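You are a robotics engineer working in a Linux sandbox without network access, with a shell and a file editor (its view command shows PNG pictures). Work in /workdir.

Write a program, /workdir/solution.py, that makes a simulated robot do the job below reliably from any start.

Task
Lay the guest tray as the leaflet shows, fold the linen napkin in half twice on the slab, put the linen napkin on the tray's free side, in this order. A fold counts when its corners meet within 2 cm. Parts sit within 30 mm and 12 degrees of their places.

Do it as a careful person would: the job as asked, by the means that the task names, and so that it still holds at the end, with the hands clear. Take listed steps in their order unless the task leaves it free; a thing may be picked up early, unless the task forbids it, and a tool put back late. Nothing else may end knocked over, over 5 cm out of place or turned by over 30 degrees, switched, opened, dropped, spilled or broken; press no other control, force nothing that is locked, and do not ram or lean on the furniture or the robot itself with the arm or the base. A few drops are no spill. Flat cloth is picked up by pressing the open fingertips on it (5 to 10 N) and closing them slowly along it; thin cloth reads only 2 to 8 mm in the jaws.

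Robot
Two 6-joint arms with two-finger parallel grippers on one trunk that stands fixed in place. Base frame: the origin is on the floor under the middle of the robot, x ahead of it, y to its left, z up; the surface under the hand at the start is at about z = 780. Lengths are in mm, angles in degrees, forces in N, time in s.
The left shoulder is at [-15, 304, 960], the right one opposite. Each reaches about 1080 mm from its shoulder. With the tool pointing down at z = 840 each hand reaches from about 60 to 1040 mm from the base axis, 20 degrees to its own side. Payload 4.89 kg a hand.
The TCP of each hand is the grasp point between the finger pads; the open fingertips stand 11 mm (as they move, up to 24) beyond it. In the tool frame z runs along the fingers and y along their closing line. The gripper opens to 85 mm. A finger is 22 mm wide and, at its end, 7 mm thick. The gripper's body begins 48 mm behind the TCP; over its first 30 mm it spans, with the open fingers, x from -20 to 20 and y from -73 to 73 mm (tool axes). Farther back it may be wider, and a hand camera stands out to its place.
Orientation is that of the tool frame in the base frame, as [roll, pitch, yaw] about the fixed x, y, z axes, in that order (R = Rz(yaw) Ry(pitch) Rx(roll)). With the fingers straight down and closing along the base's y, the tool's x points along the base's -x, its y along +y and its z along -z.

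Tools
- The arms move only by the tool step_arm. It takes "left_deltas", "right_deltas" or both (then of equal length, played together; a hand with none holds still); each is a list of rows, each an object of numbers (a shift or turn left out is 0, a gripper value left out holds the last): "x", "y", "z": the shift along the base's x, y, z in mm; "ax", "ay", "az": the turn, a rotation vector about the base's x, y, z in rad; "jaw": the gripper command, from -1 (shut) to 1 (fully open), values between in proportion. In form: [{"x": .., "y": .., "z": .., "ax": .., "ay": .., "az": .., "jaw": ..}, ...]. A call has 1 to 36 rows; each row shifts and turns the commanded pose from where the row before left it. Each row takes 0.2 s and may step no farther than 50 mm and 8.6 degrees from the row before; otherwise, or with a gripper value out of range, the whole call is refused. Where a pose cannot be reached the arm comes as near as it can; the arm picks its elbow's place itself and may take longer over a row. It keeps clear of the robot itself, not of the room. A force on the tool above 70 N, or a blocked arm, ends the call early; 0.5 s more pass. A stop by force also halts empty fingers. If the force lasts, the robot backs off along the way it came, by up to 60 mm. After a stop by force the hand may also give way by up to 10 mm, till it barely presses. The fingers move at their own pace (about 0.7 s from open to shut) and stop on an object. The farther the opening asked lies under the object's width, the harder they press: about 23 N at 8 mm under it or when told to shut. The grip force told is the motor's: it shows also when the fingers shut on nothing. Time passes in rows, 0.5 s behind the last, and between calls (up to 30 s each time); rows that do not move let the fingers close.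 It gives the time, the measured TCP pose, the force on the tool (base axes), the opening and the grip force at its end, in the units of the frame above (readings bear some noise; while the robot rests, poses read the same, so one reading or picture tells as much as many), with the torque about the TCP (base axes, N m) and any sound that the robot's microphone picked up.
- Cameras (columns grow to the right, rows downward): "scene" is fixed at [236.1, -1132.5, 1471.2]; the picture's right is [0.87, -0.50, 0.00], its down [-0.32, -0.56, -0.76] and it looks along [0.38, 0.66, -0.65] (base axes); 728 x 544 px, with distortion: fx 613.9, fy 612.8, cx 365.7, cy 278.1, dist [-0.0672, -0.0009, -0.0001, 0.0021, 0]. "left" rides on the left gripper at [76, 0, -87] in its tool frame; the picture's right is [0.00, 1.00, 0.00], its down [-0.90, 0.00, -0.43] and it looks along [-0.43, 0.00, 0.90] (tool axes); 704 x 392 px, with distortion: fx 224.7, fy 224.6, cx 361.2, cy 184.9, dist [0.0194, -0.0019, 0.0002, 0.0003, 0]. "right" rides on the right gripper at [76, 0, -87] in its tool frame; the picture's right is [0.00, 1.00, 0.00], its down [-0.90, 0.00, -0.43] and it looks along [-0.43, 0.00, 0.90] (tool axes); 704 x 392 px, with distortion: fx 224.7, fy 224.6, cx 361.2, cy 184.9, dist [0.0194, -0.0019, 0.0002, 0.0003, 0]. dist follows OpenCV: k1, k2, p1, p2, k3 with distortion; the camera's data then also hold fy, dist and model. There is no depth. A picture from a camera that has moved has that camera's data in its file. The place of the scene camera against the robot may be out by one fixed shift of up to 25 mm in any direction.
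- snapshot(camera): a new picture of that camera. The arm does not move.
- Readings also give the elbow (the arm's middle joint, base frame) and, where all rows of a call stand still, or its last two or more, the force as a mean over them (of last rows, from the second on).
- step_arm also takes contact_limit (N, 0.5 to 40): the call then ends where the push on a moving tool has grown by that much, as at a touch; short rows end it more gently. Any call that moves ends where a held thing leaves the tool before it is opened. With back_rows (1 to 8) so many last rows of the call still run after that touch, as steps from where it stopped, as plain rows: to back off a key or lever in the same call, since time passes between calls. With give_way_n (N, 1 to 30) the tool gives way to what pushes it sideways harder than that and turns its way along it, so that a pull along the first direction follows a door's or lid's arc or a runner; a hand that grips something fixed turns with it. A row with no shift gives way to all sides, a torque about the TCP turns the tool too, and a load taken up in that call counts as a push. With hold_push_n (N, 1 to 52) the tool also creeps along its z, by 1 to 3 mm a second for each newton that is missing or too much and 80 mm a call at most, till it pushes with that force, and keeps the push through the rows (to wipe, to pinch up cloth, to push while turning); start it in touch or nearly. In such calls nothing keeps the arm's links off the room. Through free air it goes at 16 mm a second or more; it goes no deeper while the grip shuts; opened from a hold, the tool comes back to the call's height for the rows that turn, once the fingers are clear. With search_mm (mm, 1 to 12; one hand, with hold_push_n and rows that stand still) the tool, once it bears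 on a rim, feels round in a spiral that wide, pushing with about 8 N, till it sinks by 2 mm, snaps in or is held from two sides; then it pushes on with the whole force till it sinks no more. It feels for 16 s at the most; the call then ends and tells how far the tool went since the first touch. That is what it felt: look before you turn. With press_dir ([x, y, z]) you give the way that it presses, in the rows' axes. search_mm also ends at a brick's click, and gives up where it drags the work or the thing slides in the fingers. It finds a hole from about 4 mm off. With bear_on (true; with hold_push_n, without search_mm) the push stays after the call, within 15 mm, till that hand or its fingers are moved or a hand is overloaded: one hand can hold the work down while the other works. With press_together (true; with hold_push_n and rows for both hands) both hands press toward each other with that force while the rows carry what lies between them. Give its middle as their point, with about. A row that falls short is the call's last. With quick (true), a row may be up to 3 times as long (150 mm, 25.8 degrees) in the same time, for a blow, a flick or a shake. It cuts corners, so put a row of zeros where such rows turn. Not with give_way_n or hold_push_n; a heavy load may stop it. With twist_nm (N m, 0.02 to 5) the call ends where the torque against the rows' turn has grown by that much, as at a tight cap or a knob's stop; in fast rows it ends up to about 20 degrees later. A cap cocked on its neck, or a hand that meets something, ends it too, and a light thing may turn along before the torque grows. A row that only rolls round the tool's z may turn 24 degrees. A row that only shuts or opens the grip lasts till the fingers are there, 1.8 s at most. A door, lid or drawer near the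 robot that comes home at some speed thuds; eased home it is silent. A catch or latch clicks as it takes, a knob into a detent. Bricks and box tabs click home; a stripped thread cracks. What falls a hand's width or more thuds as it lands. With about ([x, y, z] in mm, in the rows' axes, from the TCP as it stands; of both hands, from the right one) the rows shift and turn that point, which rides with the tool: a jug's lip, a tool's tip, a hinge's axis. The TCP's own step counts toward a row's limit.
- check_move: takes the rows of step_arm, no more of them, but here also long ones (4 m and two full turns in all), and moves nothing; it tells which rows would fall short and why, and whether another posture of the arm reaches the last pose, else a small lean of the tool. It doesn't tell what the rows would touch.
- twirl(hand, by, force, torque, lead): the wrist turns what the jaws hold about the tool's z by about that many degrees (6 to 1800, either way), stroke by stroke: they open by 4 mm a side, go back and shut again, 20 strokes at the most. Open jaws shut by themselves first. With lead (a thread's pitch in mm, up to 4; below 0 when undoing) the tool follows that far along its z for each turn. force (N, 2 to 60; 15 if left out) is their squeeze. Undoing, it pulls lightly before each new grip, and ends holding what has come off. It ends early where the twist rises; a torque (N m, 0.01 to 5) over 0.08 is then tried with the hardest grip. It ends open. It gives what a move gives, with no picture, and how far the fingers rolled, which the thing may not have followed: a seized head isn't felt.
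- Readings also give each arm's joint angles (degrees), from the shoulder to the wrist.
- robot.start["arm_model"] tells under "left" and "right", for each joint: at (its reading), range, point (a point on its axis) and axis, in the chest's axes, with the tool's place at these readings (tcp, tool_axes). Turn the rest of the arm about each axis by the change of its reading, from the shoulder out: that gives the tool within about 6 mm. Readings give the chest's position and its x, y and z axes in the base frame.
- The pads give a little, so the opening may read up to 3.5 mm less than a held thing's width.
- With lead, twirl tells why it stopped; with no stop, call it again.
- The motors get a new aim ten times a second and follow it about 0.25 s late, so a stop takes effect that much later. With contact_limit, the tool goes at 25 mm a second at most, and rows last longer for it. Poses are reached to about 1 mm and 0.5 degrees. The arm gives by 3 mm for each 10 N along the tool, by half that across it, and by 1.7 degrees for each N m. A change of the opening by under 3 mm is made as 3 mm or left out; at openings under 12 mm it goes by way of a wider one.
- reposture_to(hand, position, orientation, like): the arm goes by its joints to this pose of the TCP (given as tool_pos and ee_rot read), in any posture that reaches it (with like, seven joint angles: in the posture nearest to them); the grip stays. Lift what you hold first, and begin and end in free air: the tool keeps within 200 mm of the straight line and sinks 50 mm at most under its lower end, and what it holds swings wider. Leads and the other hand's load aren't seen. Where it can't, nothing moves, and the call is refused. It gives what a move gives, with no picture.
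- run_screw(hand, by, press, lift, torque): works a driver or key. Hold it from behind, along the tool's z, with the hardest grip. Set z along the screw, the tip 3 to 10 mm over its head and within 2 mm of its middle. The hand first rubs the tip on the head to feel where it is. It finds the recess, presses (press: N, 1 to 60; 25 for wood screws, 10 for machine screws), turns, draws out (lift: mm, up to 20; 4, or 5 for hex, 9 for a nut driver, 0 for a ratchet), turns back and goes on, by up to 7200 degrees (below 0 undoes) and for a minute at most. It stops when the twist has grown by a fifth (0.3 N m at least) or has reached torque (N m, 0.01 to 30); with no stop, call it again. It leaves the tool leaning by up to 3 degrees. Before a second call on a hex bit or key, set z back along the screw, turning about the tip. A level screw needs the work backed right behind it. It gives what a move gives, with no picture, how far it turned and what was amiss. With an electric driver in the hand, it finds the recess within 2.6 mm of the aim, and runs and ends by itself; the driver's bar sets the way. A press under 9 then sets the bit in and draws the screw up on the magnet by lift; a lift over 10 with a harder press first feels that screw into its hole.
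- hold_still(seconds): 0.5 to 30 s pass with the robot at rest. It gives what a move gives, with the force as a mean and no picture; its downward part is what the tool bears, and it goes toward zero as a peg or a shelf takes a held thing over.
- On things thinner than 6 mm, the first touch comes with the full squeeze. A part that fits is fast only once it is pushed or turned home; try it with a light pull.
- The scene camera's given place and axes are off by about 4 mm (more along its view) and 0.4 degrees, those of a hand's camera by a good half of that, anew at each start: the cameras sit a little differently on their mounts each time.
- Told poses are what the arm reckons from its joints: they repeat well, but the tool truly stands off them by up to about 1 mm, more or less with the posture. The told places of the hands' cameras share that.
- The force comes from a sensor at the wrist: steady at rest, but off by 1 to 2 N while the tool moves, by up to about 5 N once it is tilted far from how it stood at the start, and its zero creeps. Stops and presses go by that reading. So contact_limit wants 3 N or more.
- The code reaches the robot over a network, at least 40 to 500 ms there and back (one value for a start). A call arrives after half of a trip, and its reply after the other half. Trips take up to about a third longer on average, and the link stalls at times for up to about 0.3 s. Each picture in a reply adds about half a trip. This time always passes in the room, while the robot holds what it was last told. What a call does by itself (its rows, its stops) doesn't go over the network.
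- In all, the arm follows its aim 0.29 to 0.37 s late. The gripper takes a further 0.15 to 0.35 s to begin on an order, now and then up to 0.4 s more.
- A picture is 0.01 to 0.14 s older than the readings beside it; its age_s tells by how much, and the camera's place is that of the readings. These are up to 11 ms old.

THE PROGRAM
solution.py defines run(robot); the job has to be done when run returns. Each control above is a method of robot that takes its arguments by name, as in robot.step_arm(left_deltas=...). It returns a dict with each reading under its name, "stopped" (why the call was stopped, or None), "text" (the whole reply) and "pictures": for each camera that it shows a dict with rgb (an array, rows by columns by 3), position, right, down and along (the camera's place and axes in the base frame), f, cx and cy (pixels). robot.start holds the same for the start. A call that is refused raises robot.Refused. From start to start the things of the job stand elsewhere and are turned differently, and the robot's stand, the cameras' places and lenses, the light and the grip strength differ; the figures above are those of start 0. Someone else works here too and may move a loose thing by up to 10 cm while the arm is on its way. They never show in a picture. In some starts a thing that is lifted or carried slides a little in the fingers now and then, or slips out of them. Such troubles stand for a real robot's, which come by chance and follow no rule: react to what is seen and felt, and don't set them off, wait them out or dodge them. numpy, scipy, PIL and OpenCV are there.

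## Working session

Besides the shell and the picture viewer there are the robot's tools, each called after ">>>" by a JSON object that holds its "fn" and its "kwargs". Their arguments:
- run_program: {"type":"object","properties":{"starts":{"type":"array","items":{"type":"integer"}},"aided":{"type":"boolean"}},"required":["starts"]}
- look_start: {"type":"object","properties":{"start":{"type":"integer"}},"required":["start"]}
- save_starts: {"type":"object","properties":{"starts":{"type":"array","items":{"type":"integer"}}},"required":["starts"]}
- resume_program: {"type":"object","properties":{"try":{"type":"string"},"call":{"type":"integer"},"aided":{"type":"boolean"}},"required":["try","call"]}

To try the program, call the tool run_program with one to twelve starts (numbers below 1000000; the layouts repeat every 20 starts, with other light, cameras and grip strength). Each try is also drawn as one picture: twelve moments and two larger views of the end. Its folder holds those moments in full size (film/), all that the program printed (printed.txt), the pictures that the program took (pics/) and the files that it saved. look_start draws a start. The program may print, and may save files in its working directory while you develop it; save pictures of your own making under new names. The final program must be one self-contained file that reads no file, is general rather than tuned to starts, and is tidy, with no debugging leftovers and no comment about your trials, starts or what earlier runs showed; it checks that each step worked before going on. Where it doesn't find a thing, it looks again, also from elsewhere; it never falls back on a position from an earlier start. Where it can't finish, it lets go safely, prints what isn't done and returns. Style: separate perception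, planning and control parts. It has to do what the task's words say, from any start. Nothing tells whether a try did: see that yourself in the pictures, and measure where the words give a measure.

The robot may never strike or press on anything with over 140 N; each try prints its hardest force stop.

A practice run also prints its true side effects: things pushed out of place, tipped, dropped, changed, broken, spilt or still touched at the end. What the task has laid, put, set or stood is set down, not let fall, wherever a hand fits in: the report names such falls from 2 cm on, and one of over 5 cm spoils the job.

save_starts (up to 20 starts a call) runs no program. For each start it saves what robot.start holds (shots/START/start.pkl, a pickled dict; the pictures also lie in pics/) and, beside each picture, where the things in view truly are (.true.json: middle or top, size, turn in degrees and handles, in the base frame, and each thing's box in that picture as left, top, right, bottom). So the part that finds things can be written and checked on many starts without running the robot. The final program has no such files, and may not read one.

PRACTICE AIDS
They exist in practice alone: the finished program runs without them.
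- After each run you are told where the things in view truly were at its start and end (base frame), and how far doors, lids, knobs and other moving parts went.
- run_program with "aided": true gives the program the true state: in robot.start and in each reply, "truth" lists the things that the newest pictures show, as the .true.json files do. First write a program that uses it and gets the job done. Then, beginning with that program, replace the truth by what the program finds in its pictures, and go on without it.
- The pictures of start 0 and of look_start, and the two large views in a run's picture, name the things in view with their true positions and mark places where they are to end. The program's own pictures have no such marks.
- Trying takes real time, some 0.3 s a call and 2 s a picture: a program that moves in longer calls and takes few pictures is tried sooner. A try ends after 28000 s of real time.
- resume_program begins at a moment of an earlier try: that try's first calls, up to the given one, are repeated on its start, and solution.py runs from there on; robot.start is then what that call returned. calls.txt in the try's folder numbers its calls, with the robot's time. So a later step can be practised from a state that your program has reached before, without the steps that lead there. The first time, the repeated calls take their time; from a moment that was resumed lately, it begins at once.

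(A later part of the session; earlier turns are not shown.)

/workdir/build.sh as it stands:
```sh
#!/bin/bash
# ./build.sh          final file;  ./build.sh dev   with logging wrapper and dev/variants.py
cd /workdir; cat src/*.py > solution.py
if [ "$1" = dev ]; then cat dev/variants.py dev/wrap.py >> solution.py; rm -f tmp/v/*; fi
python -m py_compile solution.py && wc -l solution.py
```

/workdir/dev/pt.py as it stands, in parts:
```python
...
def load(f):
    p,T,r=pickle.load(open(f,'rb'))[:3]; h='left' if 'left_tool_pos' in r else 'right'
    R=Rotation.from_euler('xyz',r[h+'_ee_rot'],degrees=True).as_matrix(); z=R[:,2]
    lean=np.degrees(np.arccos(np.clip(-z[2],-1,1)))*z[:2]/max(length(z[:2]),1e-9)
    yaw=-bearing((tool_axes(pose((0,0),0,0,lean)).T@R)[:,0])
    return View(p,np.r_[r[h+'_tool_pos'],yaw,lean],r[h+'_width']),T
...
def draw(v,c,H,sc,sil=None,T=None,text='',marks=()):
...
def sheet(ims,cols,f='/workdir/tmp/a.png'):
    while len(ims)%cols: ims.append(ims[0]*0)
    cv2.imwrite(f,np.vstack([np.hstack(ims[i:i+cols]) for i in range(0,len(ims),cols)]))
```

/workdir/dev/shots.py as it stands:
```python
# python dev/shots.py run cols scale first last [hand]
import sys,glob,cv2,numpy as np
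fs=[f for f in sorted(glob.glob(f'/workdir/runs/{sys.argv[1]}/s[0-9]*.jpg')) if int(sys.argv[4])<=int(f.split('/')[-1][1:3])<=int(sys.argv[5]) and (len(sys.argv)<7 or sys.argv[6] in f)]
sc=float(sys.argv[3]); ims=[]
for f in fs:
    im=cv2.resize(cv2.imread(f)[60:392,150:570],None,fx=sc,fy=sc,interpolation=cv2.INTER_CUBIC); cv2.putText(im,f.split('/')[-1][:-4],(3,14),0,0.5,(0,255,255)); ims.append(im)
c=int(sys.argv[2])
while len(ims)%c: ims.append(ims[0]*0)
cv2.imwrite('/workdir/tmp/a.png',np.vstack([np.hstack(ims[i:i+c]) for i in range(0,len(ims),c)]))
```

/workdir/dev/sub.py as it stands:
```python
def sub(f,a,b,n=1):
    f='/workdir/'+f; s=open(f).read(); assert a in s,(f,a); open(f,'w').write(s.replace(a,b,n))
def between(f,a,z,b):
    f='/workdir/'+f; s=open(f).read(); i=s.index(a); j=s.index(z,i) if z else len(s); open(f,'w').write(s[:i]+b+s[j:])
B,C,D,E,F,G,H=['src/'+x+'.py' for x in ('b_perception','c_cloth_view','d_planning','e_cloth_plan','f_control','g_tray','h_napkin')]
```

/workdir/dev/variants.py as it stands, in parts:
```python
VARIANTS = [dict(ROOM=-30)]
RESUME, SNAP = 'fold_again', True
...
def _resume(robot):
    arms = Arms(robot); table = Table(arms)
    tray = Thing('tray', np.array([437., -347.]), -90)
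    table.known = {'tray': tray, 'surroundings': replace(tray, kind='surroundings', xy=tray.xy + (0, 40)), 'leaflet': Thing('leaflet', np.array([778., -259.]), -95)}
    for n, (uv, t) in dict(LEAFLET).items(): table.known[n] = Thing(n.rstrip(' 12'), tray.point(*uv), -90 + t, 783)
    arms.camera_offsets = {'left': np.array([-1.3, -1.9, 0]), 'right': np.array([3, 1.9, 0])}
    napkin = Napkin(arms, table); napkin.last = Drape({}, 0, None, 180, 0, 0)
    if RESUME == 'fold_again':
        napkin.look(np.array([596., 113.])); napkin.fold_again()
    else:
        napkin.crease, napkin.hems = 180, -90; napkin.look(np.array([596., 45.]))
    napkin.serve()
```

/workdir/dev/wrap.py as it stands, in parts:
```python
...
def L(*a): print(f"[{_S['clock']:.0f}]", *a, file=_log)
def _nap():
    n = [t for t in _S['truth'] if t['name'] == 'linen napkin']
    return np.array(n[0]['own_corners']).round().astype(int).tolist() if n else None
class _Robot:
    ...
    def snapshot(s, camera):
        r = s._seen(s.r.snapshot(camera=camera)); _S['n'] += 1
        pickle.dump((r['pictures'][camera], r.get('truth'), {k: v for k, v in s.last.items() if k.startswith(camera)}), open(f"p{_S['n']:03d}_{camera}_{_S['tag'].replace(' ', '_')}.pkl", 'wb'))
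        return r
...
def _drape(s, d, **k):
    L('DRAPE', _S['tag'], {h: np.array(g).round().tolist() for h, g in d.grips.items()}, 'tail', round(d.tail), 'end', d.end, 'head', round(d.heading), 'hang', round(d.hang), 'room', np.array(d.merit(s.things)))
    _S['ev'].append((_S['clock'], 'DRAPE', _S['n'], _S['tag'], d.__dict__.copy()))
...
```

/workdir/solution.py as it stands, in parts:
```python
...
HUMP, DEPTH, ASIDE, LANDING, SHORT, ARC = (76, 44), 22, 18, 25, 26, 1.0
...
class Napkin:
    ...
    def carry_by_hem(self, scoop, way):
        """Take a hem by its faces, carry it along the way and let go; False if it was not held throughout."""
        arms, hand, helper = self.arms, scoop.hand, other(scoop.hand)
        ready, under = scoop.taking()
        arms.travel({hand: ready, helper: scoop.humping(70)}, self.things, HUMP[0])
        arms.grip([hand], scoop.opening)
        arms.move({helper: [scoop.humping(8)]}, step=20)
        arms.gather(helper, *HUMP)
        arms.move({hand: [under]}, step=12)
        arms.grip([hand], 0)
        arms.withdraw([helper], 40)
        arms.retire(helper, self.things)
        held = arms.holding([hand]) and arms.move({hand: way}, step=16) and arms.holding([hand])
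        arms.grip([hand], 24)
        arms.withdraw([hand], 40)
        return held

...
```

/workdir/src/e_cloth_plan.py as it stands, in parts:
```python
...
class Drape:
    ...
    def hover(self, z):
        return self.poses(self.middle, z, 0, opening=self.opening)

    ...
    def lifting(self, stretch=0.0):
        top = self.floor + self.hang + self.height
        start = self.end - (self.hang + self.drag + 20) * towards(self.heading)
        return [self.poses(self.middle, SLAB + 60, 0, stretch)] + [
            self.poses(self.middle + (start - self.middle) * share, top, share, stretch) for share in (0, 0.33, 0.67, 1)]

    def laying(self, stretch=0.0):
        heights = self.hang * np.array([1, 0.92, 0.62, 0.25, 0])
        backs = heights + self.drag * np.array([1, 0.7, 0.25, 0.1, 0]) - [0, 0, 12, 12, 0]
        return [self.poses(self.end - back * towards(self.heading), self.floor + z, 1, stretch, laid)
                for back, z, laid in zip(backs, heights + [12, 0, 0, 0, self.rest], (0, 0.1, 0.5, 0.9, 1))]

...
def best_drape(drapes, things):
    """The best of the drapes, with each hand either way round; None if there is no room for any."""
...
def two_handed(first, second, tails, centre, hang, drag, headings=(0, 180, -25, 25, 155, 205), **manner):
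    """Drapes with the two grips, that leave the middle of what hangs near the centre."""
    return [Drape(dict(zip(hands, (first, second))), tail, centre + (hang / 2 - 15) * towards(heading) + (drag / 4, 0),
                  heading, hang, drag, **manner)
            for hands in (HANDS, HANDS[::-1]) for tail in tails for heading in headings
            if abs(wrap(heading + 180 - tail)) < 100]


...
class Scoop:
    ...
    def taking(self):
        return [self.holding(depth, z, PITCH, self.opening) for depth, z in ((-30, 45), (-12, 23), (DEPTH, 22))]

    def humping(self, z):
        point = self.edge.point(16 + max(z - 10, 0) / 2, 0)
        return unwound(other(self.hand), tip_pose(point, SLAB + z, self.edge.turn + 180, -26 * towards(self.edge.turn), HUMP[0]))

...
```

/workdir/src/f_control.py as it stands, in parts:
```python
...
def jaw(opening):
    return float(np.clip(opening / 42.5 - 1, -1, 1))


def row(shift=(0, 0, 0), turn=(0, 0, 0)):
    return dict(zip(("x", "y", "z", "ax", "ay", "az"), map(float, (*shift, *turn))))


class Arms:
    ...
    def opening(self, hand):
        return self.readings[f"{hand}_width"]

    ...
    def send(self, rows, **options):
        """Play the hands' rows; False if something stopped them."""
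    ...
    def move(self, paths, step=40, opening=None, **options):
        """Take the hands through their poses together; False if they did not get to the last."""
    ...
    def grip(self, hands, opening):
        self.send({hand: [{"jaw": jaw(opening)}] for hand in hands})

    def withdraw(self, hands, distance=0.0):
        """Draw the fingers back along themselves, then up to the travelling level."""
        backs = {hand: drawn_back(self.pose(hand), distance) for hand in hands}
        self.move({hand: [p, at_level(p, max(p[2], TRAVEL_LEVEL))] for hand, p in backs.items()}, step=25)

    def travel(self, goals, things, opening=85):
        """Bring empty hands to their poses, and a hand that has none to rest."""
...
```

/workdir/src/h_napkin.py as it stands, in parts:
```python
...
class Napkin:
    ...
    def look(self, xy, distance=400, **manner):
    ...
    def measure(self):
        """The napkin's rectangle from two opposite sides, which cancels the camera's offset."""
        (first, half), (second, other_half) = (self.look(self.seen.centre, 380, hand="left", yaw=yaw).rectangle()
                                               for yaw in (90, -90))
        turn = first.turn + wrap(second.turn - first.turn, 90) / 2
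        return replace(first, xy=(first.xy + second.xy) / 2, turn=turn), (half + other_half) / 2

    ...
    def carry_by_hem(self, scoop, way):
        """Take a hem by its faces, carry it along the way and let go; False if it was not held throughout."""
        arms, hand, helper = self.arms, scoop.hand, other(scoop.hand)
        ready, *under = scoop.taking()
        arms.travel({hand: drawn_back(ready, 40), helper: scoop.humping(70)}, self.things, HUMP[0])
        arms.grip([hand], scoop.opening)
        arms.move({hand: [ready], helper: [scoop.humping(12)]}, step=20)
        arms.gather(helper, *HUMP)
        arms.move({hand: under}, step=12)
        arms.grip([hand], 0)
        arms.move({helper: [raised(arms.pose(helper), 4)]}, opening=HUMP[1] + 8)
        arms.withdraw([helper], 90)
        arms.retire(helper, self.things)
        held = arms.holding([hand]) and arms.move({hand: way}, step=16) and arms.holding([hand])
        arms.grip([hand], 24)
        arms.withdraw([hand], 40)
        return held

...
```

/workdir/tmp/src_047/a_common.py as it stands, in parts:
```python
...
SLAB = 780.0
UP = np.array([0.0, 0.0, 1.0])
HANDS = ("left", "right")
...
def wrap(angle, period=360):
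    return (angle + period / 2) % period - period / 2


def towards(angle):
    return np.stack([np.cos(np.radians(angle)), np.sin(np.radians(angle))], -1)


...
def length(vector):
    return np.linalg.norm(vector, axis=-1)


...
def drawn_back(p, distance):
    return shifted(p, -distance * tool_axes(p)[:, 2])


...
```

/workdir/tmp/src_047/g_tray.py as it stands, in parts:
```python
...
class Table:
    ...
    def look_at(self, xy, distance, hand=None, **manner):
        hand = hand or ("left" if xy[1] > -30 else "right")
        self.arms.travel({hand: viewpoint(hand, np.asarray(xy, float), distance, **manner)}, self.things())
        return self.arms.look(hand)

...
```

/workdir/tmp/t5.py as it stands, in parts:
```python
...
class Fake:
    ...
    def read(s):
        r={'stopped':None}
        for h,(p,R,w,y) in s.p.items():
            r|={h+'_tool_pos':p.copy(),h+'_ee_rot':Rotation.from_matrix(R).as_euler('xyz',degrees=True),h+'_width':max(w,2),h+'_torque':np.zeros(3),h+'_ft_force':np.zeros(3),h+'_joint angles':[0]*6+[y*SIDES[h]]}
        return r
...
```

```bash
cd /workdir && python - <<'EOF'
import sys; sys.path.insert(0,'dev')
from pt import *
ims=[]
for f in ('p002_left_fold_again','p003_left_fold_again'):
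    v,T=load(f'runs/048_start62/{f}.pkl')
    c=np.array([600.,380.]); H=380; sc=1.1
    im=draw(v,c,H,sc,None,T,f,marks=[(x,-347+745) for x in range(300,950,50)])
    ims.append(im); print(v.picture['position'])
sheet(ims,2)
EOF
```

```text
[ 596.4   48.7 1159.3]
[ 596.8  178.9 1158.6]
```

View /workdir/tmp/a.png

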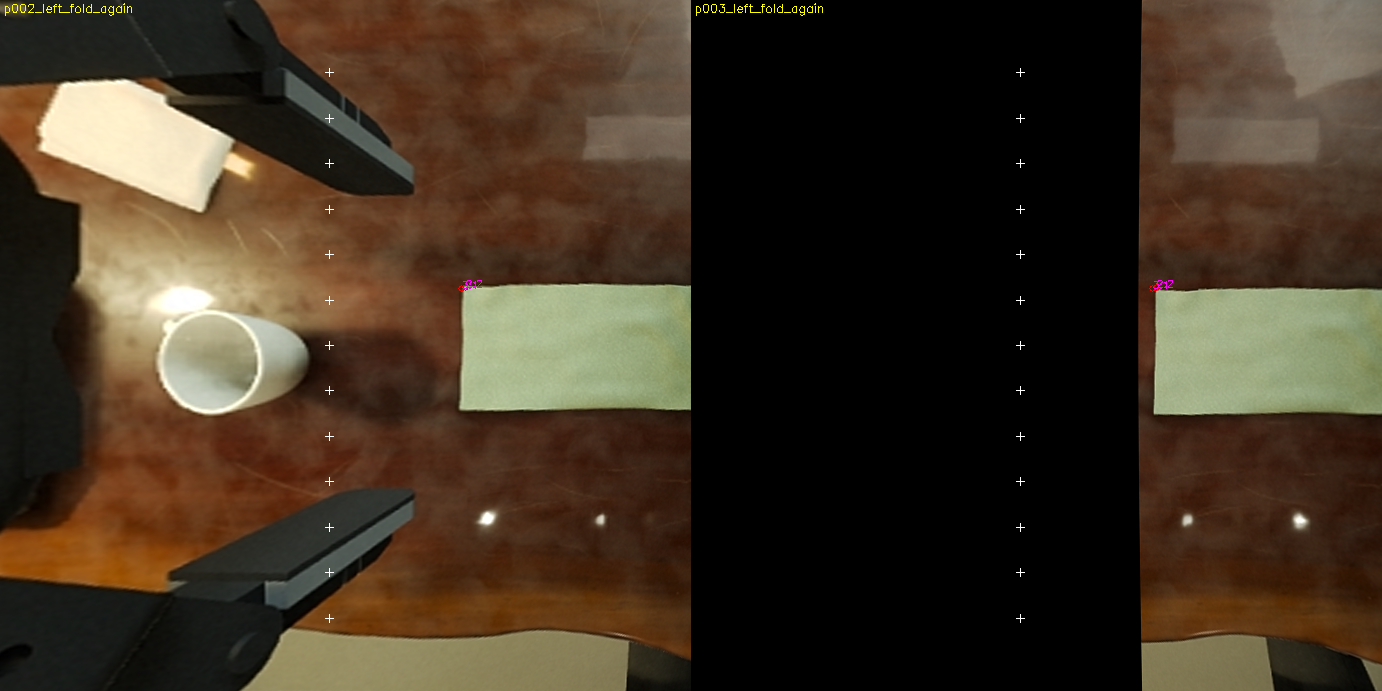

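```bash
cd /workdir && python - <<'EOF'
exec(open('dev/sub.py').read())
sub(E,"((-30, 45), (-12, 23), (DEPTH, 22))","((-16, 70), (-10, 23), (DEPTH, 22))")
sub(H,"{hand: drawn_back(ready, 40), helper","{hand: ready, helper")
sub(H,"{hand: [ready], helper: [scoop.humping(12)]}","{helper: [scoop.humping(12)]}")
sub('dev/variants.py',"ROOM=-30","ROOM=-60")
EOF
./build.sh dev
```

```text
1551 solution.py
```

>>> {"fn": "resume_program", "kwargs": {"try": "047_start62", "call": 83, "aided": true}}

```text
start 62: the program ran to its end; ended at 325 s after 78 calls; force stops 0; side effects: none; picture: runs/049_start62/film.png
truly, at the start (base frame, mm): guest tray middle [437.0, -347.0, 792.0], turned -90.0 degrees; teacup middle [696.0, -632.0, 811.0], turned -34.0 degrees; teacup middle [569.0, -28.0, 811.0], turned -29.0 degrees; creamer middle [690.0, -482.0, 813.0], turned -109.0 degrees; tea saucer middle [395.0, 29.0, 791.0], turned -94.0 degrees; wrapped tea cake middle [663.0, -391.0, 791.0], turned -94.0 degrees; wrapped rice cake middle [654.0, -300.0, 791.0], turned -98.0 degrees; linen napkin middle [330.0, -763.0, 796.0], its own corners [[367.0, -757.0, 781.0], [330.0, -845.0, 781.0], [382.0, -753.0, 801.0], [352.0, -623.0, 781.0]], 27% lying open; slab top [770.0, -250.0, 780.0], turned -90.0 degrees; tray's free side top [390.0, -262.0, 782.0], turned -90.0 degrees; tower post middle [530.0, -990.0, 894.0], turned -90.0 degrees
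truly, at the end (base frame, mm): guest tray middle [437.0, -347.0, 792.0], turned -90.0 degrees; teacup middle [696.0, -632.0, 811.0], turned -34.0 degrees; teacup middle [519.0, -239.0, 814.0], turned 91.0 degrees; creamer middle [690.0, -482.0, 813.0], turned -109.0 degrees; tea saucer middle [381.0, -431.0, 794.0], turned -93.0 degrees; wrapped tea cake middle [663.0, -391.0, 791.0], turned -94.0 degrees; wrapped rice cake middle [654.0, -300.0, 791.0], turned -98.0 degrees; linen napkin middle [388.0, -237.0, 791.0], its own corners [[491.0, -220.0, 784.0], [464.0, -323.0, 786.0], [460.0, -326.0, 789.0], [436.0, -135.0, 804.0]], 36% lying open; slab top [770.0, -250.0, 780.0], turned -90.0 degrees; tray's free side top [390.0, -262.0, 782.0], turned -90.0 degrees; large cup middle [589.0, 458.0, 814.0], turned 58.0 degrees; leaflet middle [874.0, -268.0, 913.0], turned -95.0 degrees
```

```bash
cd /workdir; cut -c1-230 runs/049_start62/log.txt | sed -n '5,60p' | grep -v "^\[[0-9]*\]       push"; python dev/shots.py 049_start62 4 0.9 4 15
```

```text
[230] SCOOP Scoop(hand='left', edge=Thing(kind='napkin', xy=array([606.2, 250. ]), turn=np.float64(270.2473893777708), foot=780.0, score=1.0), flip=0, opening=30) room -22
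[236]     move {'left': ([606, 287, 863, 0, 0, -58], 82.3, [3.0, -2.0, -1.0])} [[663, -24, 781], [664, -22, 783], [664, 248, 782], [663, 252, 781]]
[238]     grip {'left': ([606, 286, 863, 0, 0, -58], 30.0, [2.0, -2.0, -1.0])} [[663, -24, 781], [664, -22, 783], [664, 248, 782], [663, 252, 781]]
[239]     move {'left': ([606, 286, 863, 0, 0, -58], 30.0, [2.0, -2.0, -1.0])} [[663, -24, 781], [664, -22, 783], [664, 248, 782], [663, 252, 781]]
[244]     gather {'left': ([605, 286, 864, 0, 0, -58], 30.0, [2.0, -2.0, -1.0]), 'right': ([607, 232, 804, 91, 0, 26], 58.0, [0.0, 3.0, 10.0])} [[664, -18, 781], [664, -16, 783], [653, 254, 781], [653, 257, 781]]
[247]     move {'left': ([606, 240, 815, 1, 0, -58], 30.0, [2.0, -0.0, -1.0])} [[663, -18, 781], [664, -16, 783], [651, 251, 786], [644, 253, 787]]
[249]     grip {'left': ([606, 241, 814, 0, 0, -58], 2.1, [2.0, 2.0, -0.0])} [[661, -15, 781], [662, -13, 783], [644, 252, 786], [634, 250, 790]]
[250]     off 6.1 True {'right': [-1.1, -0.5, -6.0, -0.1, -0.2, -0.4]}
[250]     move {'left': ([606, 240, 814, 1, 0, -58], 2.1, [2.0, -1.0, -1.0])} [[660, -15, 781], [661, -13, 783], [644, 253, 787], [638, 249, 792]]
[252]     move {'left': ([606, 240, 814, 1, 0, -58], 2.1, [2.0, -2.0, -0.0])} [[660, -15, 781], [661, -13, 783], [650, 250, 797], [643, 244, 799]]
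[252]   transit room -14 {'right': array([ 420., -540., 1110.,    0.,    0.,    0.])}
[258]     move {'left': ([606, 240, 815, 1, 0, -58], 2.1, [2.0, -2.0, -1.0])} [[660, -15, 781], [661, -13, 783], [650, 249, 797], [643, 244, 800]]
[260]     move {'left': ([606, 174, 888, 0, 0, -30], 2.1, [1.0, -1.0, -1.0])} [[660, -15, 781], [661, -13, 783], [653, 187, 875], [660, 257, 786]]
[263]     move {'left': ([606, 57, 891, 0, 0, 20], 2.1, [0.0, 1.0, 1.0])} [[660, -15, 781], [661, -13, 783], [659, 58, 879], [690, 165, 781]]
[265]     move {'left': ([607, -4, 831, 0, 0, 45], 2.1, [0.0, 3.0, 2.0])} [[660, -15, 781], [660, -13, 783], [661, 3, 819], [693, 140, 781]]
[267]     move {'left': ([608, -10, 814, 0, 0, 45], 2.1, [0.0, 3.0, 2.0])} [[660, -15, 781], [660, -14, 784], [661, 3, 808], [694, 134, 781]]
[268]     grip {'left': ([608, -11, 814, 0, 0, 45], 23.9, [0.0, 3.0, 2.0])} [[660, -15, 781], [661, -13, 785], [656, -11, 798], [696, 134, 781]]
[270]     move {'left': ([608, -40, 900, 0, 0, 45], 23.9, [1.0, 3.0, 2.0])} [[660, -15, 781], [661, -13, 785], [657, -14, 785], [696, 134, 781]]
[270]   free True [[660, -15, 781], [661, -13, 785], [657, -14, 785], [696, 134, 781]]
[273]   seen 4 area 0.31 True rect [598.7  64.6] 77.1 [152.8 122.5] gaps [18.8  2.7  7.6 -0.4] [[660, -15, 781], [661, -13, 785], [657, -14, 785], [696, 134, 781]]
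[276] DONE fold_again True [[660, -15, 781], [661, -13, 785], [657, -14, 785], [696, 134, 781]]
[276] SCOOP Scoop(hand='right', edge=Thing(kind='napkin', xy=array([591.3, -12.1]), turn=np.float64(437.09649587902874), foot=780.0, score=1.0), flip=180, opening=30) room -8
[280]     move {'right': ([584, -46, 863, -13, 13, 57], 82.3, [0.0, 0.0, 0.0])} [[660, -15, 781], [661, -13, 785], [657, -14, 785], [696, 134, 781]]
[282]     grip {'right': ([584, -47, 863, -13, 13, 57], 30.4, [0.0, 1.0, -0.0])} [[660, -15, 781], [661, -13, 785], [657, -14, 785], [696, 134, 781]]
[284]     move {'right': ([584, -47, 863, -13, 13, 57], 30.4, [0.0, 0.0, -0.0])} [[660, -15, 781], [661, -13, 785], [657, -14, 785], [696, 134, 781]]
[289]     gather {'right': ([584, -47, 863, -13, 13, 57], 30.4, [0.0, 0.0, -0.0]), 'left': ([597, 7, 803, -103, -5, -26], 58.0, [2.0, -3.0, 10.0])} [[648, -17, 781], [649, -16, 785], [644, -18, 784], [695, 132, 781]]
[292]     move {'right': ([594, -3, 814, -13, 13, 57], 30.4, [0.0, 0.0, 0.0])} [[647, -18, 781], [647, -17, 784], [643, -18, 784], [695, 132, 781]]
[294]     grip {'right': ([594, -3, 813, -13, 13, 57], 2.3, [-2.0, -1.0, 0.0])} [[638, -21, 781], [637, -19, 790], [631, -20, 790], [696, 131, 781]]
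[295]     off 4.6 True {'left': [-1.0, -0.2, -4.5, 0.2, -0.3, 0.3]}
[295]     move {'right': ([594, -3, 814, -13, 13, 57], 2.3, [-1.0, 0.0, -0.0])} [[642, -21, 781], [641, -20, 787], [636, -21, 788], [697, 131, 781]]
[297]     move {'right': ([594, -3, 814, -13, 13, 57], 2.3, [-1.0, 0.0, -0.0])} [[642, -20, 781], [642, -20, 786], [640, -19, 792], [697, 131, 781]]
[297]   transit room -5 {'left': array([ 420.,  540., 1110.,    0.,    0.,    0.])}
[302]     move {'right': ([594, -3, 814, -13, 13, 57], 2.3, [-1.0, 1.0, -0.0])} [[642, -20, 781], [642, -20, 786], [640, -19, 792], [697, 131, 781]]
[306]     move {'right': ([598, 17, 976, -13, 0, 0], 2.3, [0.0, -0.0, -1.0])} [[676, -14, 837], [643, -28, 942], [659, -1, 951], [647, 47, 782]]
[309]     move {'right': ([465, -86, 974, -4, 0, 0], 2.3, [-0.0, 0.0, 0.0])} [[541, -98, 831], [517, -123, 940], [527, -99, 950], [511, -59, 782]]
[312]     move {'right': ([398, -157, 943, 0, 0, 0], 2.3, [-0.0, 0.0, 0.0])} [[479, -188, 806], [453, -191, 908], [460, -169, 918], [441, -90, 781]]
[314]     move {'right': ([399, -242, 882, 0, 0, 7], 2.3, [-0.0, 1.0, 0.0])} [[487, -180, 784], [454, -266, 839], [459, -254, 852], [435, -78, 781]]
[317]     move {'right': ([398, -316, 816, 0, 0, 15], 2.3, [-0.0, 1.0, 1.0])} [[491, -217, 784], [462, -321, 788], [458, -324, 789], [436, -134, 804]]
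[318]     grip {'right': ([399, -317, 816, 0, 0, 15], 24.4, [-0.0, 1.0, 1.0])} [[491, -219, 784], [464, -321, 787], [461, -324, 788], [436, -134, 804]]
[320]     move {'right': ([399, -327, 900, 0, 0, 15], 24.4, [0.0, 1.0, -1.0])} [[491, -220, 784], [464, -323, 786], [460, -326, 789], [436, -135, 804]]
[320]   free True [[491, -220, 784], [464, -323, 786], [460, -326, 789], [436, -135, 804]]
[323]   seen 6 area 0.46 True rect [ 422.4 -233. ] -1.8 [189.8 117.3] gaps [ 5.4 -1.9 21.3  1.6] [[491, -220, 784], [464, -323, 786], [460, -326, 789], [436, -135, 804]]
[325] DONE serve True [[491, -220, 784], [464, -323, 786], [460, -326, 789], [436, -135, 804]]
[325] END cpu 2
```

View /workdir/tmp/a.png

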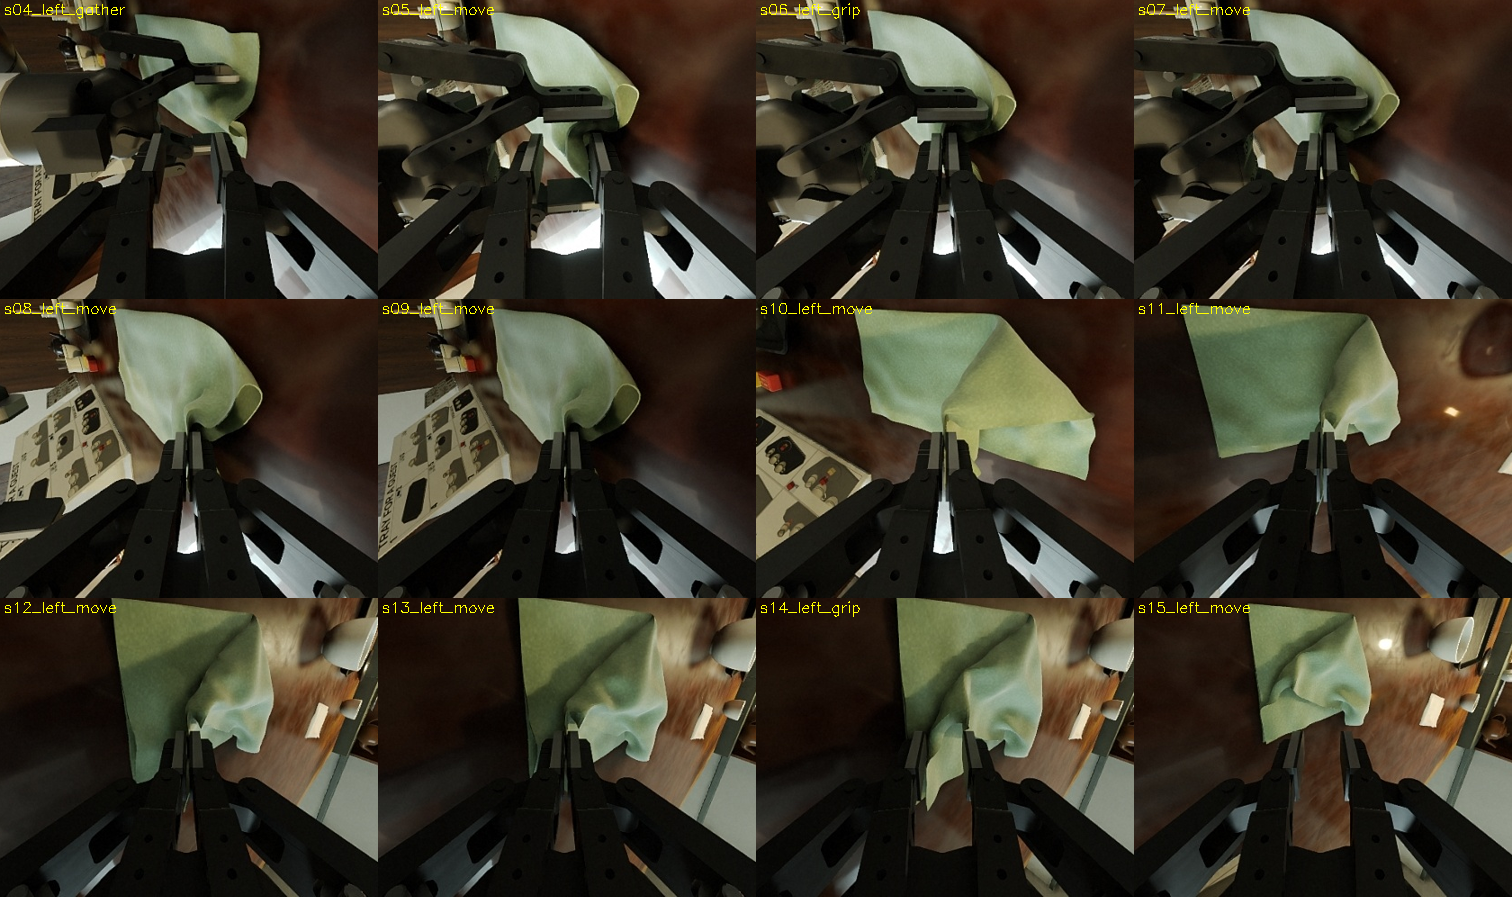

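```bash
cd /workdir && python - <<'EOF'
import cv2,numpy as np,glob
ims=[]
for n in (3,4,5,6,7,8):
    f=glob.glob(f'runs/049_start62/s{n:02d}*')[0]; im=cv2.imread(f)[120:270,310:470]
    ims.append(cv2.resize(im,None,fx=3.2,fy=3.2,interpolation=cv2.INTER_CUBIC))
cv2.imwrite('tmp/a.png',np.vstack([np.hstack(ims[:3]),np.hstack(ims[3:])]))
EOF
```

```text
(no output)
```

View /workdir/tmp/a.png

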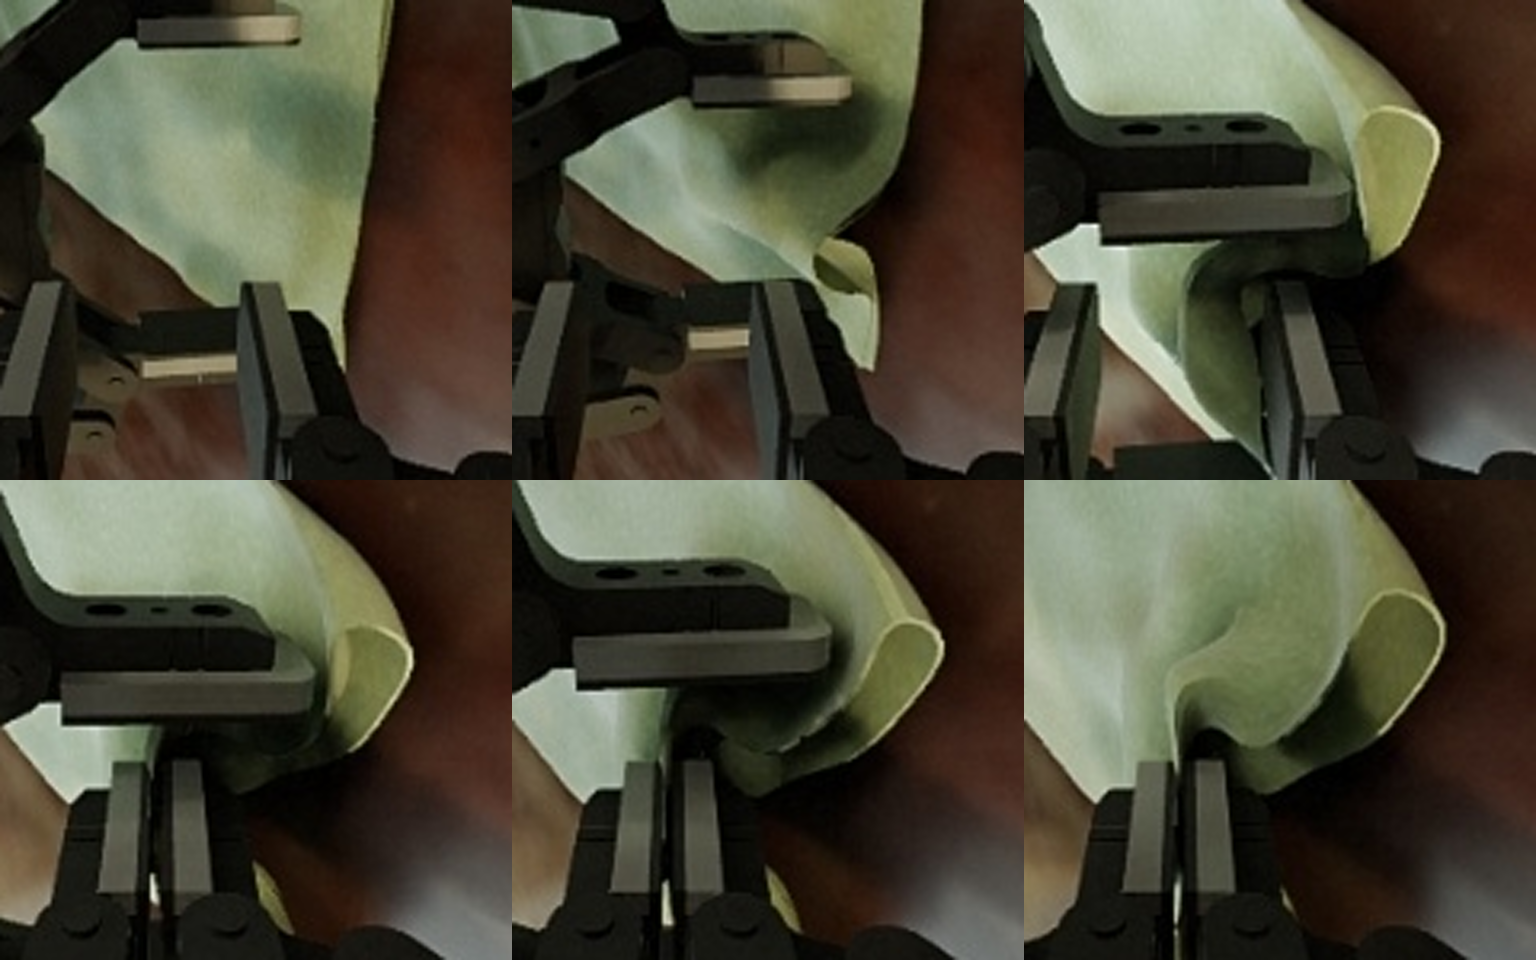

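```bash
cd /workdir
cp -r src tmp/src_049; sed -n '/^def plan_second_fold/,/^def plan_stroke/p' tmp/src_047/e_cloth_plan.py; grep -n "fold_again" -A8 tmp/src_047/h_napkin.py | head -30; cat tmp/f1.py; python tmp/f1.py fold_again 046 047 2>&1 | cut -c1-200
```

```text
def plan_second_fold(box, half, bench, things):
    """Lift the strip by the ends of its short middle line, and lay both halves down together."""
    drapes = []
    for tail in (box.turn, box.turn + 180):
        middle = box.xy + OFFSET2 * towards(tail)
        grips = [(*(middle + end * (half[1] - EDGE2) * towards(tail + 90)), tail + 90) for end in (1, -1)]
        drapes += two_handed(*grips, [tail], bench, 95, DRAG2, opening=82, splay=13, pitch=15, force=FORCE2)
    return best_drape(drapes, things) or best_drape([replace(drape, splay=21) for drape in drapes], things)


def plan_stroke(corner, inward, inset, things):
141:    def fold_again(self):
142-        crease = towards(self.last.heading)
143-        drape = plan_second_fold(*self.measure(), self.bench, self.things)
144-        if not drape or not self.perform(drape):
145-            return False
146-        hand = max(drape.grips, key=lambda hand: drape.grips[hand][:2] @ crease)
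147-        self.closed = drape.poses(drape.end, SLAB, 1)[hand][:2] + 25 * towards(drape.heading)
148-        return True
149-
--
165:        if not (napkin.fold_once() and napkin.fold_again() and napkin.serve()):
166-            raise Failure("the napkin is not on the tray")
167-    except (Failure, robot.Refused) as trouble:
168-        print(f"Not finished: {trouble}")
169-    arms.travel({}, table.things())
import sys,pickle,glob; sys.path.insert(0,'/workdir/dev')
exec(open('/workdir/src/a_common.py').read()); np.set_printoptions(precision=0,suppress=True,linewidth=220)
tag=sys.argv[1]
for b in sys.argv[2:]:
  for f in sorted(glob.glob(f'/workdir/runs/{b}_start*/events.pkl')):
    ev=pickle.load(open(f,'rb')); on=False; last=None; first=None; hang=None
    for e in ev:
        if e[1]=='DRAPE':
            if on: break
            on=e[3]==tag
            if on: D=e[4]
        elif on and e[1]==tag and e[3]:
            C=np.array(e[3],float)
            if first is None: first=C
            if set(e[2])==set(D['grips']):
                tips=[np.array(p)+Rotation.from_euler('xyz',r,degrees=True).as_matrix()[:,2]*finger_reach(w) for p,r,w in e[2].values()]
                if max(w for _,_,w in e[2].values())<20 and np.mean(tips,0)[2]>890: hang=(np.mean(tips,0),C,[w for _,_,w in e[2].values()])
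            last=C
    if first is None or hang is None: continue
    g=np.array([x[:2] for x in D['grips'].values()]); m=g.mean(0); t=towards(D['tail']); n=towards(D['tail']+90)
    a=(first[:,:2]-m)@t; s=(first[:,:2]-m)@n
    order=sorted(range(4),key=lambda i:(s[i]>0,a[i]>0))
    h=towards(D['heading']+180); hn=towards(D['heading']+270)
    L=np.c_[(last[:,:2]-D['end'])@h,(last[:,:2]-D['end'])@hn,last[:,2]-781]
    print(f.split('/')[3][:3],f.split('/')[3][9:],'before',a[order],s[order],'hang',(hang[0][2]-hang[1][:,2])[order],hang[2],'after',L[order,0],L[order,1],L[order,2])
046 60 before [-148. -143.  129.  128.] [-67. -66. -65. -65.] hang [127. 111.  94.  98.] [3.2, 5.7] after [122. 105.  91.  95.] [-60. -64. -66. -64.] [2. 0. 2. 1.]
046 62 before [-141. -142.  127.  130.] [68. 61. 67. 65.] hang [116. 126. 102. 134.] [2.3, 2.3] after [100. 111.  96. 161.] [ 46.  -9.  76. -41.] [-1.  0.  0. 21.]
046 64 before [-147. -140.  126.  128.] [-67. -66. -68. -66.] hang [127. 108.  94.  98.] [3.2, 2.3] after [125. 105.  95.  97.] [-66. -76. -67. -67.] [9. 2. 7. 6.]
046 65 before [-143. -146.  128.  130.] [60. 59. 66. 65.] hang [110. 115.  95. 106.] [2.9, 3.6] after [102. 111.  96. 108.] [65. 62. 63. 42.] [ 8.  6. 11. 17.]
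046 66 before [-143. -143.  134.  126.] [71. 66. 66. 67.] hang [115. 133. 113.  99.] [2.4, 2.8] after [109. 134. 107.  97.] [88. 65. 73. 71.] [1. 0. 1. 5.]
046 67 before [-150. -141.  132.  126.] [-58. -67. -65. -62.] hang [124. 107.  94.  99.] [3.0, 2.3] after [118. 101.  98.  98.] [-54. -69. -64. -60.] [0. 3. 7. 5.]
046 69 before [-146. -144.  133.  129.] [67. 63. 60. 63.] hang [112. 134. 113.  93.] [2.7, 3.2] after [114. 135. 112.  97.] [73. 41. 66. 73.] [5. 0. 4. 4.]
046 70 before [-142. -143.  129.  127.] [63. 62. 61. 61.] hang [105. 106.  93.  86.] [4.1, 4.3] after [ 97. 101.  89.  84.] [76. 74. 70. 66.] [ 7.  7.  5. 10.]
047 60 before [-139. -137.  137.  134.] [64. 63. 61. 67.] hang [104. 111. 112.  86.] [2.7, 2.4] after [ 97. 111. 111.  94.] [61. 46. 58. 67.] [ 0.  1.  0. 11.]
047 62 before [-139. -137.  133.  137.] [-66. -67. -68. -67.] hang [111.  93.  91.  98.] [3.6, 3.1] after [99. 80. 92. 97.] [-57. -67. -68. -67.] [1. 0. 1. 0.]
047 64 before [-140. -137.  132.  138.] [-69. -68. -70. -68.] hang [103. 102.  82. 106.] [4.1, 3.2] after [103. 107.  94. 113.] [-69. -66. -69. -59.] [0. 3. 9. 4.]
047 66 before [-143. -138.  128.  123.] [-65. -65. -71. -55.] hang [111.  96.  79.  82.] [3.2, 3.6] after [110.  92.  91.  83.] [-55. -63. -69. -57.] [0. 0. 2. 7.]
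047 67 before [-141. -133.  135.  134.] [-68. -68. -68. -65.] hang [126. 104.  77.  88.] [2.3, 2.7] after [120.  88.  91.  94.] [-51. -65. -75. -68.] [2. 0. 0. 0.]
047 69 before [ -86. -138.  137.  132.] [19. 66. 64. 70.] hang [ 94. 108. 103.  95.] [2.7, 10.4] after [105. 102. 104.  99.] [33. 66. 60. 63.] [1. 0. 0. 6.]
```

```bash
cd /workdir && cat > dev/exp.py <<'EOF'


def snap(arms, name, hands=HANDS):
    L('   ', name, [arms.opening(h) for h in HANDS], _nap())
    _S['k'] = _S.get('k', 0) + 1
    for h in hands if SNAP else ():
        cv2.imwrite(f"s{_S['k']:02d}_{h}_{name}.jpg", arms.robot.r.snapshot(camera=h)['pictures'][h]['rgb'][:, :, ::-1])


def close_on(arms, hands, first, last, force=8, step=4.5):
    arms.send({h: [row()] * 5 for h in hands}, hold_push_n=force)
    arms.send({h: [{'jaw': jaw(w)} for w in np.linspace(first, last, 1 + int(round((first - last) / step)))[1:]] + [row()] * 2 for h in hands}, hold_push_n=force)


def deep_fold(s):
    arms = s.arms
    box, half = s.measure()
    drapes = []
    for tail in (box.turn, box.turn + 180):
        grips = [(*(box.xy + end * (half[1] - EDGE2) * towards(tail + 90)), tail + 90) for end in (1, -1)]
        drapes += two_handed(*grips, [tail], s.bench, 95 - (84 - W1) / 2 + 2, 90, headings=HEADS, opening=84, splay=13, pitch=PITCH2, force=9)
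    d = best_drape(drapes, s.things) or best_drape([replace(x, splay=21) for x in drapes], s.things)
    _S['tag'] = 'fold_again'; _drape(s, d)
    follow = lambda way, **k: arms.move({h: [p[h] for p in way] for h in HANDS}, **k)
    arms.travel(d.hover(SLAB + 70), s.things, 84)
    follow([d.hover(SLAB + 5)], step=20)
    close_on(arms, HANDS, 84, W1); snap(arms, 'bite1')
    for group in GROUPS:
        arms.send({h: [row(5 * UP), row(), row()] for h in group})
        arms.grip(group, 84)
        arms.move({h: [d.hover(SLAB + 6)[h]] for h in group}, step=20)
        if len(group) == 1: arms.send({h: [row()] * 5 for h in group}, hold_push_n=8)
        snap(arms, 'open')
    close_on(arms, HANDS, 84, 45); snap(arms, 'half')
    close_on(arms, HANDS, 45, 14); snap(arms, 'near')
    arms.send({h: [{'jaw': -1}] for h in HANDS}, hold_push_n=8)
    arms.send({h: [dict(row(3 * UP), jaw=-1)] + [row()] * 2 for h in HANDS}); snap(arms, 'shut')
    follow(d.lifting()[:1], step=20); snap(arms, 'lifted')
    follow(d.lifting()[1:], step=30); snap(arms, 'hang')
    follow(d.laying(), step=22); snap(arms, 'laid')
    arms.grip(HANDS, 40); snap(arms, 'released')
    arms.withdraw(HANDS, 70); snap(arms, 'free', ())
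    s.look(d.end); _S['tag'] = 'close'; s.table.look_at(s.seen.centre, 210, ahead=0.2)
    C = np.array(_nap(), float); L('WORST', length(C[:, None] - C).max().round())
EOF
python - <<'EOF'
exec(open('/workdir/dev/sub.py').read())
sub('build.sh','dev/variants.py dev/wrap.py','dev/variants.py dev/exp.py dev/wrap.py')
between('dev/variants.py',"    if RESUME == 'fold_again':",None,"""    globals()[RESUME](napkin, *([] if napkin.look(np.array(AT)) else []))
""")
between('dev/variants.py',"VARIANTS =","FAST =","""VARIANTS = [dict(W1=45, EDGE2=14, PITCH2=30, GROUPS=[HANDS], HEADS=(0, 180))]
RESUME, SNAP, AT = 'deep_fold', True, (596., 113.)
""")
EOF
./build.sh dev
```

```text
1591 solution.py
```

>>> {"fn": "resume_program", "kwargs": {"try": "047_start62", "call": 83, "aided": true}}

```text
start 62: the program ran to its end; ended at 298 s after 46 calls; force stops 0; side effects: none; picture: runs/050_start62/film.png
truly, at the start (base frame, mm): guest tray middle [437.0, -347.0, 792.0], turned -90.0 degrees; teacup middle [696.0, -632.0, 811.0], turned -34.0 degrees; teacup middle [569.0, -28.0, 811.0], turned -29.0 degrees; creamer middle [690.0, -482.0, 813.0], turned -109.0 degrees; tea saucer middle [395.0, 29.0, 791.0], turned -94.0 degrees; wrapped tea cake middle [663.0, -391.0, 791.0], turned -94.0 degrees; wrapped rice cake middle [654.0, -300.0, 791.0], turned -98.0 degrees; linen napkin middle [330.0, -763.0, 796.0], its own corners [[367.0, -757.0, 781.0], [330.0, -845.0, 781.0], [382.0, -753.0, 801.0], [352.0, -623.0, 781.0]], 27% lying open; slab top [770.0, -250.0, 780.0], turned -90.0 degrees; tray's free side top [390.0, -262.0, 782.0], turned -90.0 degrees; tower post middle [530.0, -990.0, 894.0], turned -90.0 degrees
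truly, at the end (base frame, mm): guest tray middle [437.0, -347.0, 792.0], turned -90.0 degrees; teacup middle [696.0, -632.0, 811.0], turned -34.0 degrees; teacup middle [519.0, -239.0, 814.0], turned 91.0 degrees; creamer middle [690.0, -482.0, 813.0], turned -109.0 degrees; tea saucer middle [381.0, -431.0, 794.0], turned -93.0 degrees; wrapped tea cake middle [663.0, -391.0, 791.0], turned -94.0 degrees; wrapped rice cake middle [654.0, -300.0, 791.0], turned -98.0 degrees; linen napkin middle [569.0, 110.0, 784.0], its own corners [[632.0, 52.0, 783.0], [619.0, 46.0, 781.0], [621.0, 33.0, 781.0], [625.0, 33.0, 781.0]], 25% lying open; slab top [770.0, -250.0, 780.0], turned -90.0 degrees; tray's free side top [390.0, -262.0, 782.0], turned -90.0 degrees; large cup middle [589.0, 458.0, 814.0], turned 58.0 degrees
```

```bash
cd /workdir; cut -c1-230 runs/050_start62/log.txt | sed -n '5,60p'; python dev/shots.py 050_start62 4 0.9 1 12 right
```

```text
[230] DRAPE fold_again {'left': [543.0, 114.0, 0.0], 'right': [650.0, 114.0, 180.0]} tail 90 end [543.8 113. ] head 180 hang 78 room [20.  1.]
[241]       push 5 [(85.3, 8.7), (85.3, 7.5)]
[245]       push 11 [(44.7, 7.5), (45.6, 7.5)]
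[245]     bite1 [44.7, 45.6] [[669, -2, 781], [669, 1, 783], [665, 229, 782], [664, 233, 781]]
[250]     open [84.8, 84.4] [[666, -5, 781], [667, -3, 782], [665, 229, 782], [665, 232, 781]]
[252]       push 5 [(85.3, 7.7), (85.3, 8.4)]
[258]       push 11 [(45.1, 9.2), (45.6, 8.8)]
[258]     half [45.1, 45.6] [[670, 15, 781], [669, 17, 782], [666, 212, 782], [665, 215, 781]]
[260]       push 5 [(45.1, 8.5), (45.6, 8.5)]
[269]       push 9 [(14.1, 8.9), (14.5, 8.8)]
[269]     near [14.1, 14.5] [[669, 31, 781], [668, 33, 783], [665, 198, 782], [665, 201, 781]]
[275]       push 1 [(3.6, 5.6), (6.1, 7.4)]
[277]     shut [3.6, 6.1] [[670, 34, 781], [668, 37, 782], [671, 192, 781], [671, 195, 781]]
[279]     lifted [3.6, 4.0] [[665, 66, 781], [664, 68, 782], [677, 158, 782], [677, 160, 781]]
[283]     hang [3.6, 3.6] [[729, 51, 807], [721, 47, 818], [738, 31, 821], [733, 33, 816]]
[286]     laid [3.6, 4.0] [[633, 53, 783], [620, 46, 781], [622, 32, 782], [626, 33, 781]]
[289]     released [40.3, 39.9] [[632, 52, 783], [619, 46, 781], [621, 33, 781], [625, 33, 781]]
[291]     off 5.7 True {'left': [0.4, 0.0, -0.1, 0.0, 0.0, 0.0], 'right': [0.1, -2.4, -5.1, 0.1, -0.4, -0.5]}
[291]     free [39.7, 39.7] [[632, 52, 783], [619, 46, 781], [621, 33, 781], [625, 33, 781]]
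[296]   seen 4 area 0.23 True rect [574.8 110.7] 85.0 [141.5 124.2] gaps [4.6 7.5 5.8 8.6] [[632, 52, 783], [619, 46, 781], [621, 33, 781], [625, 33, 781]]
[298] WORST 22.0
[298] END cpu 2
```

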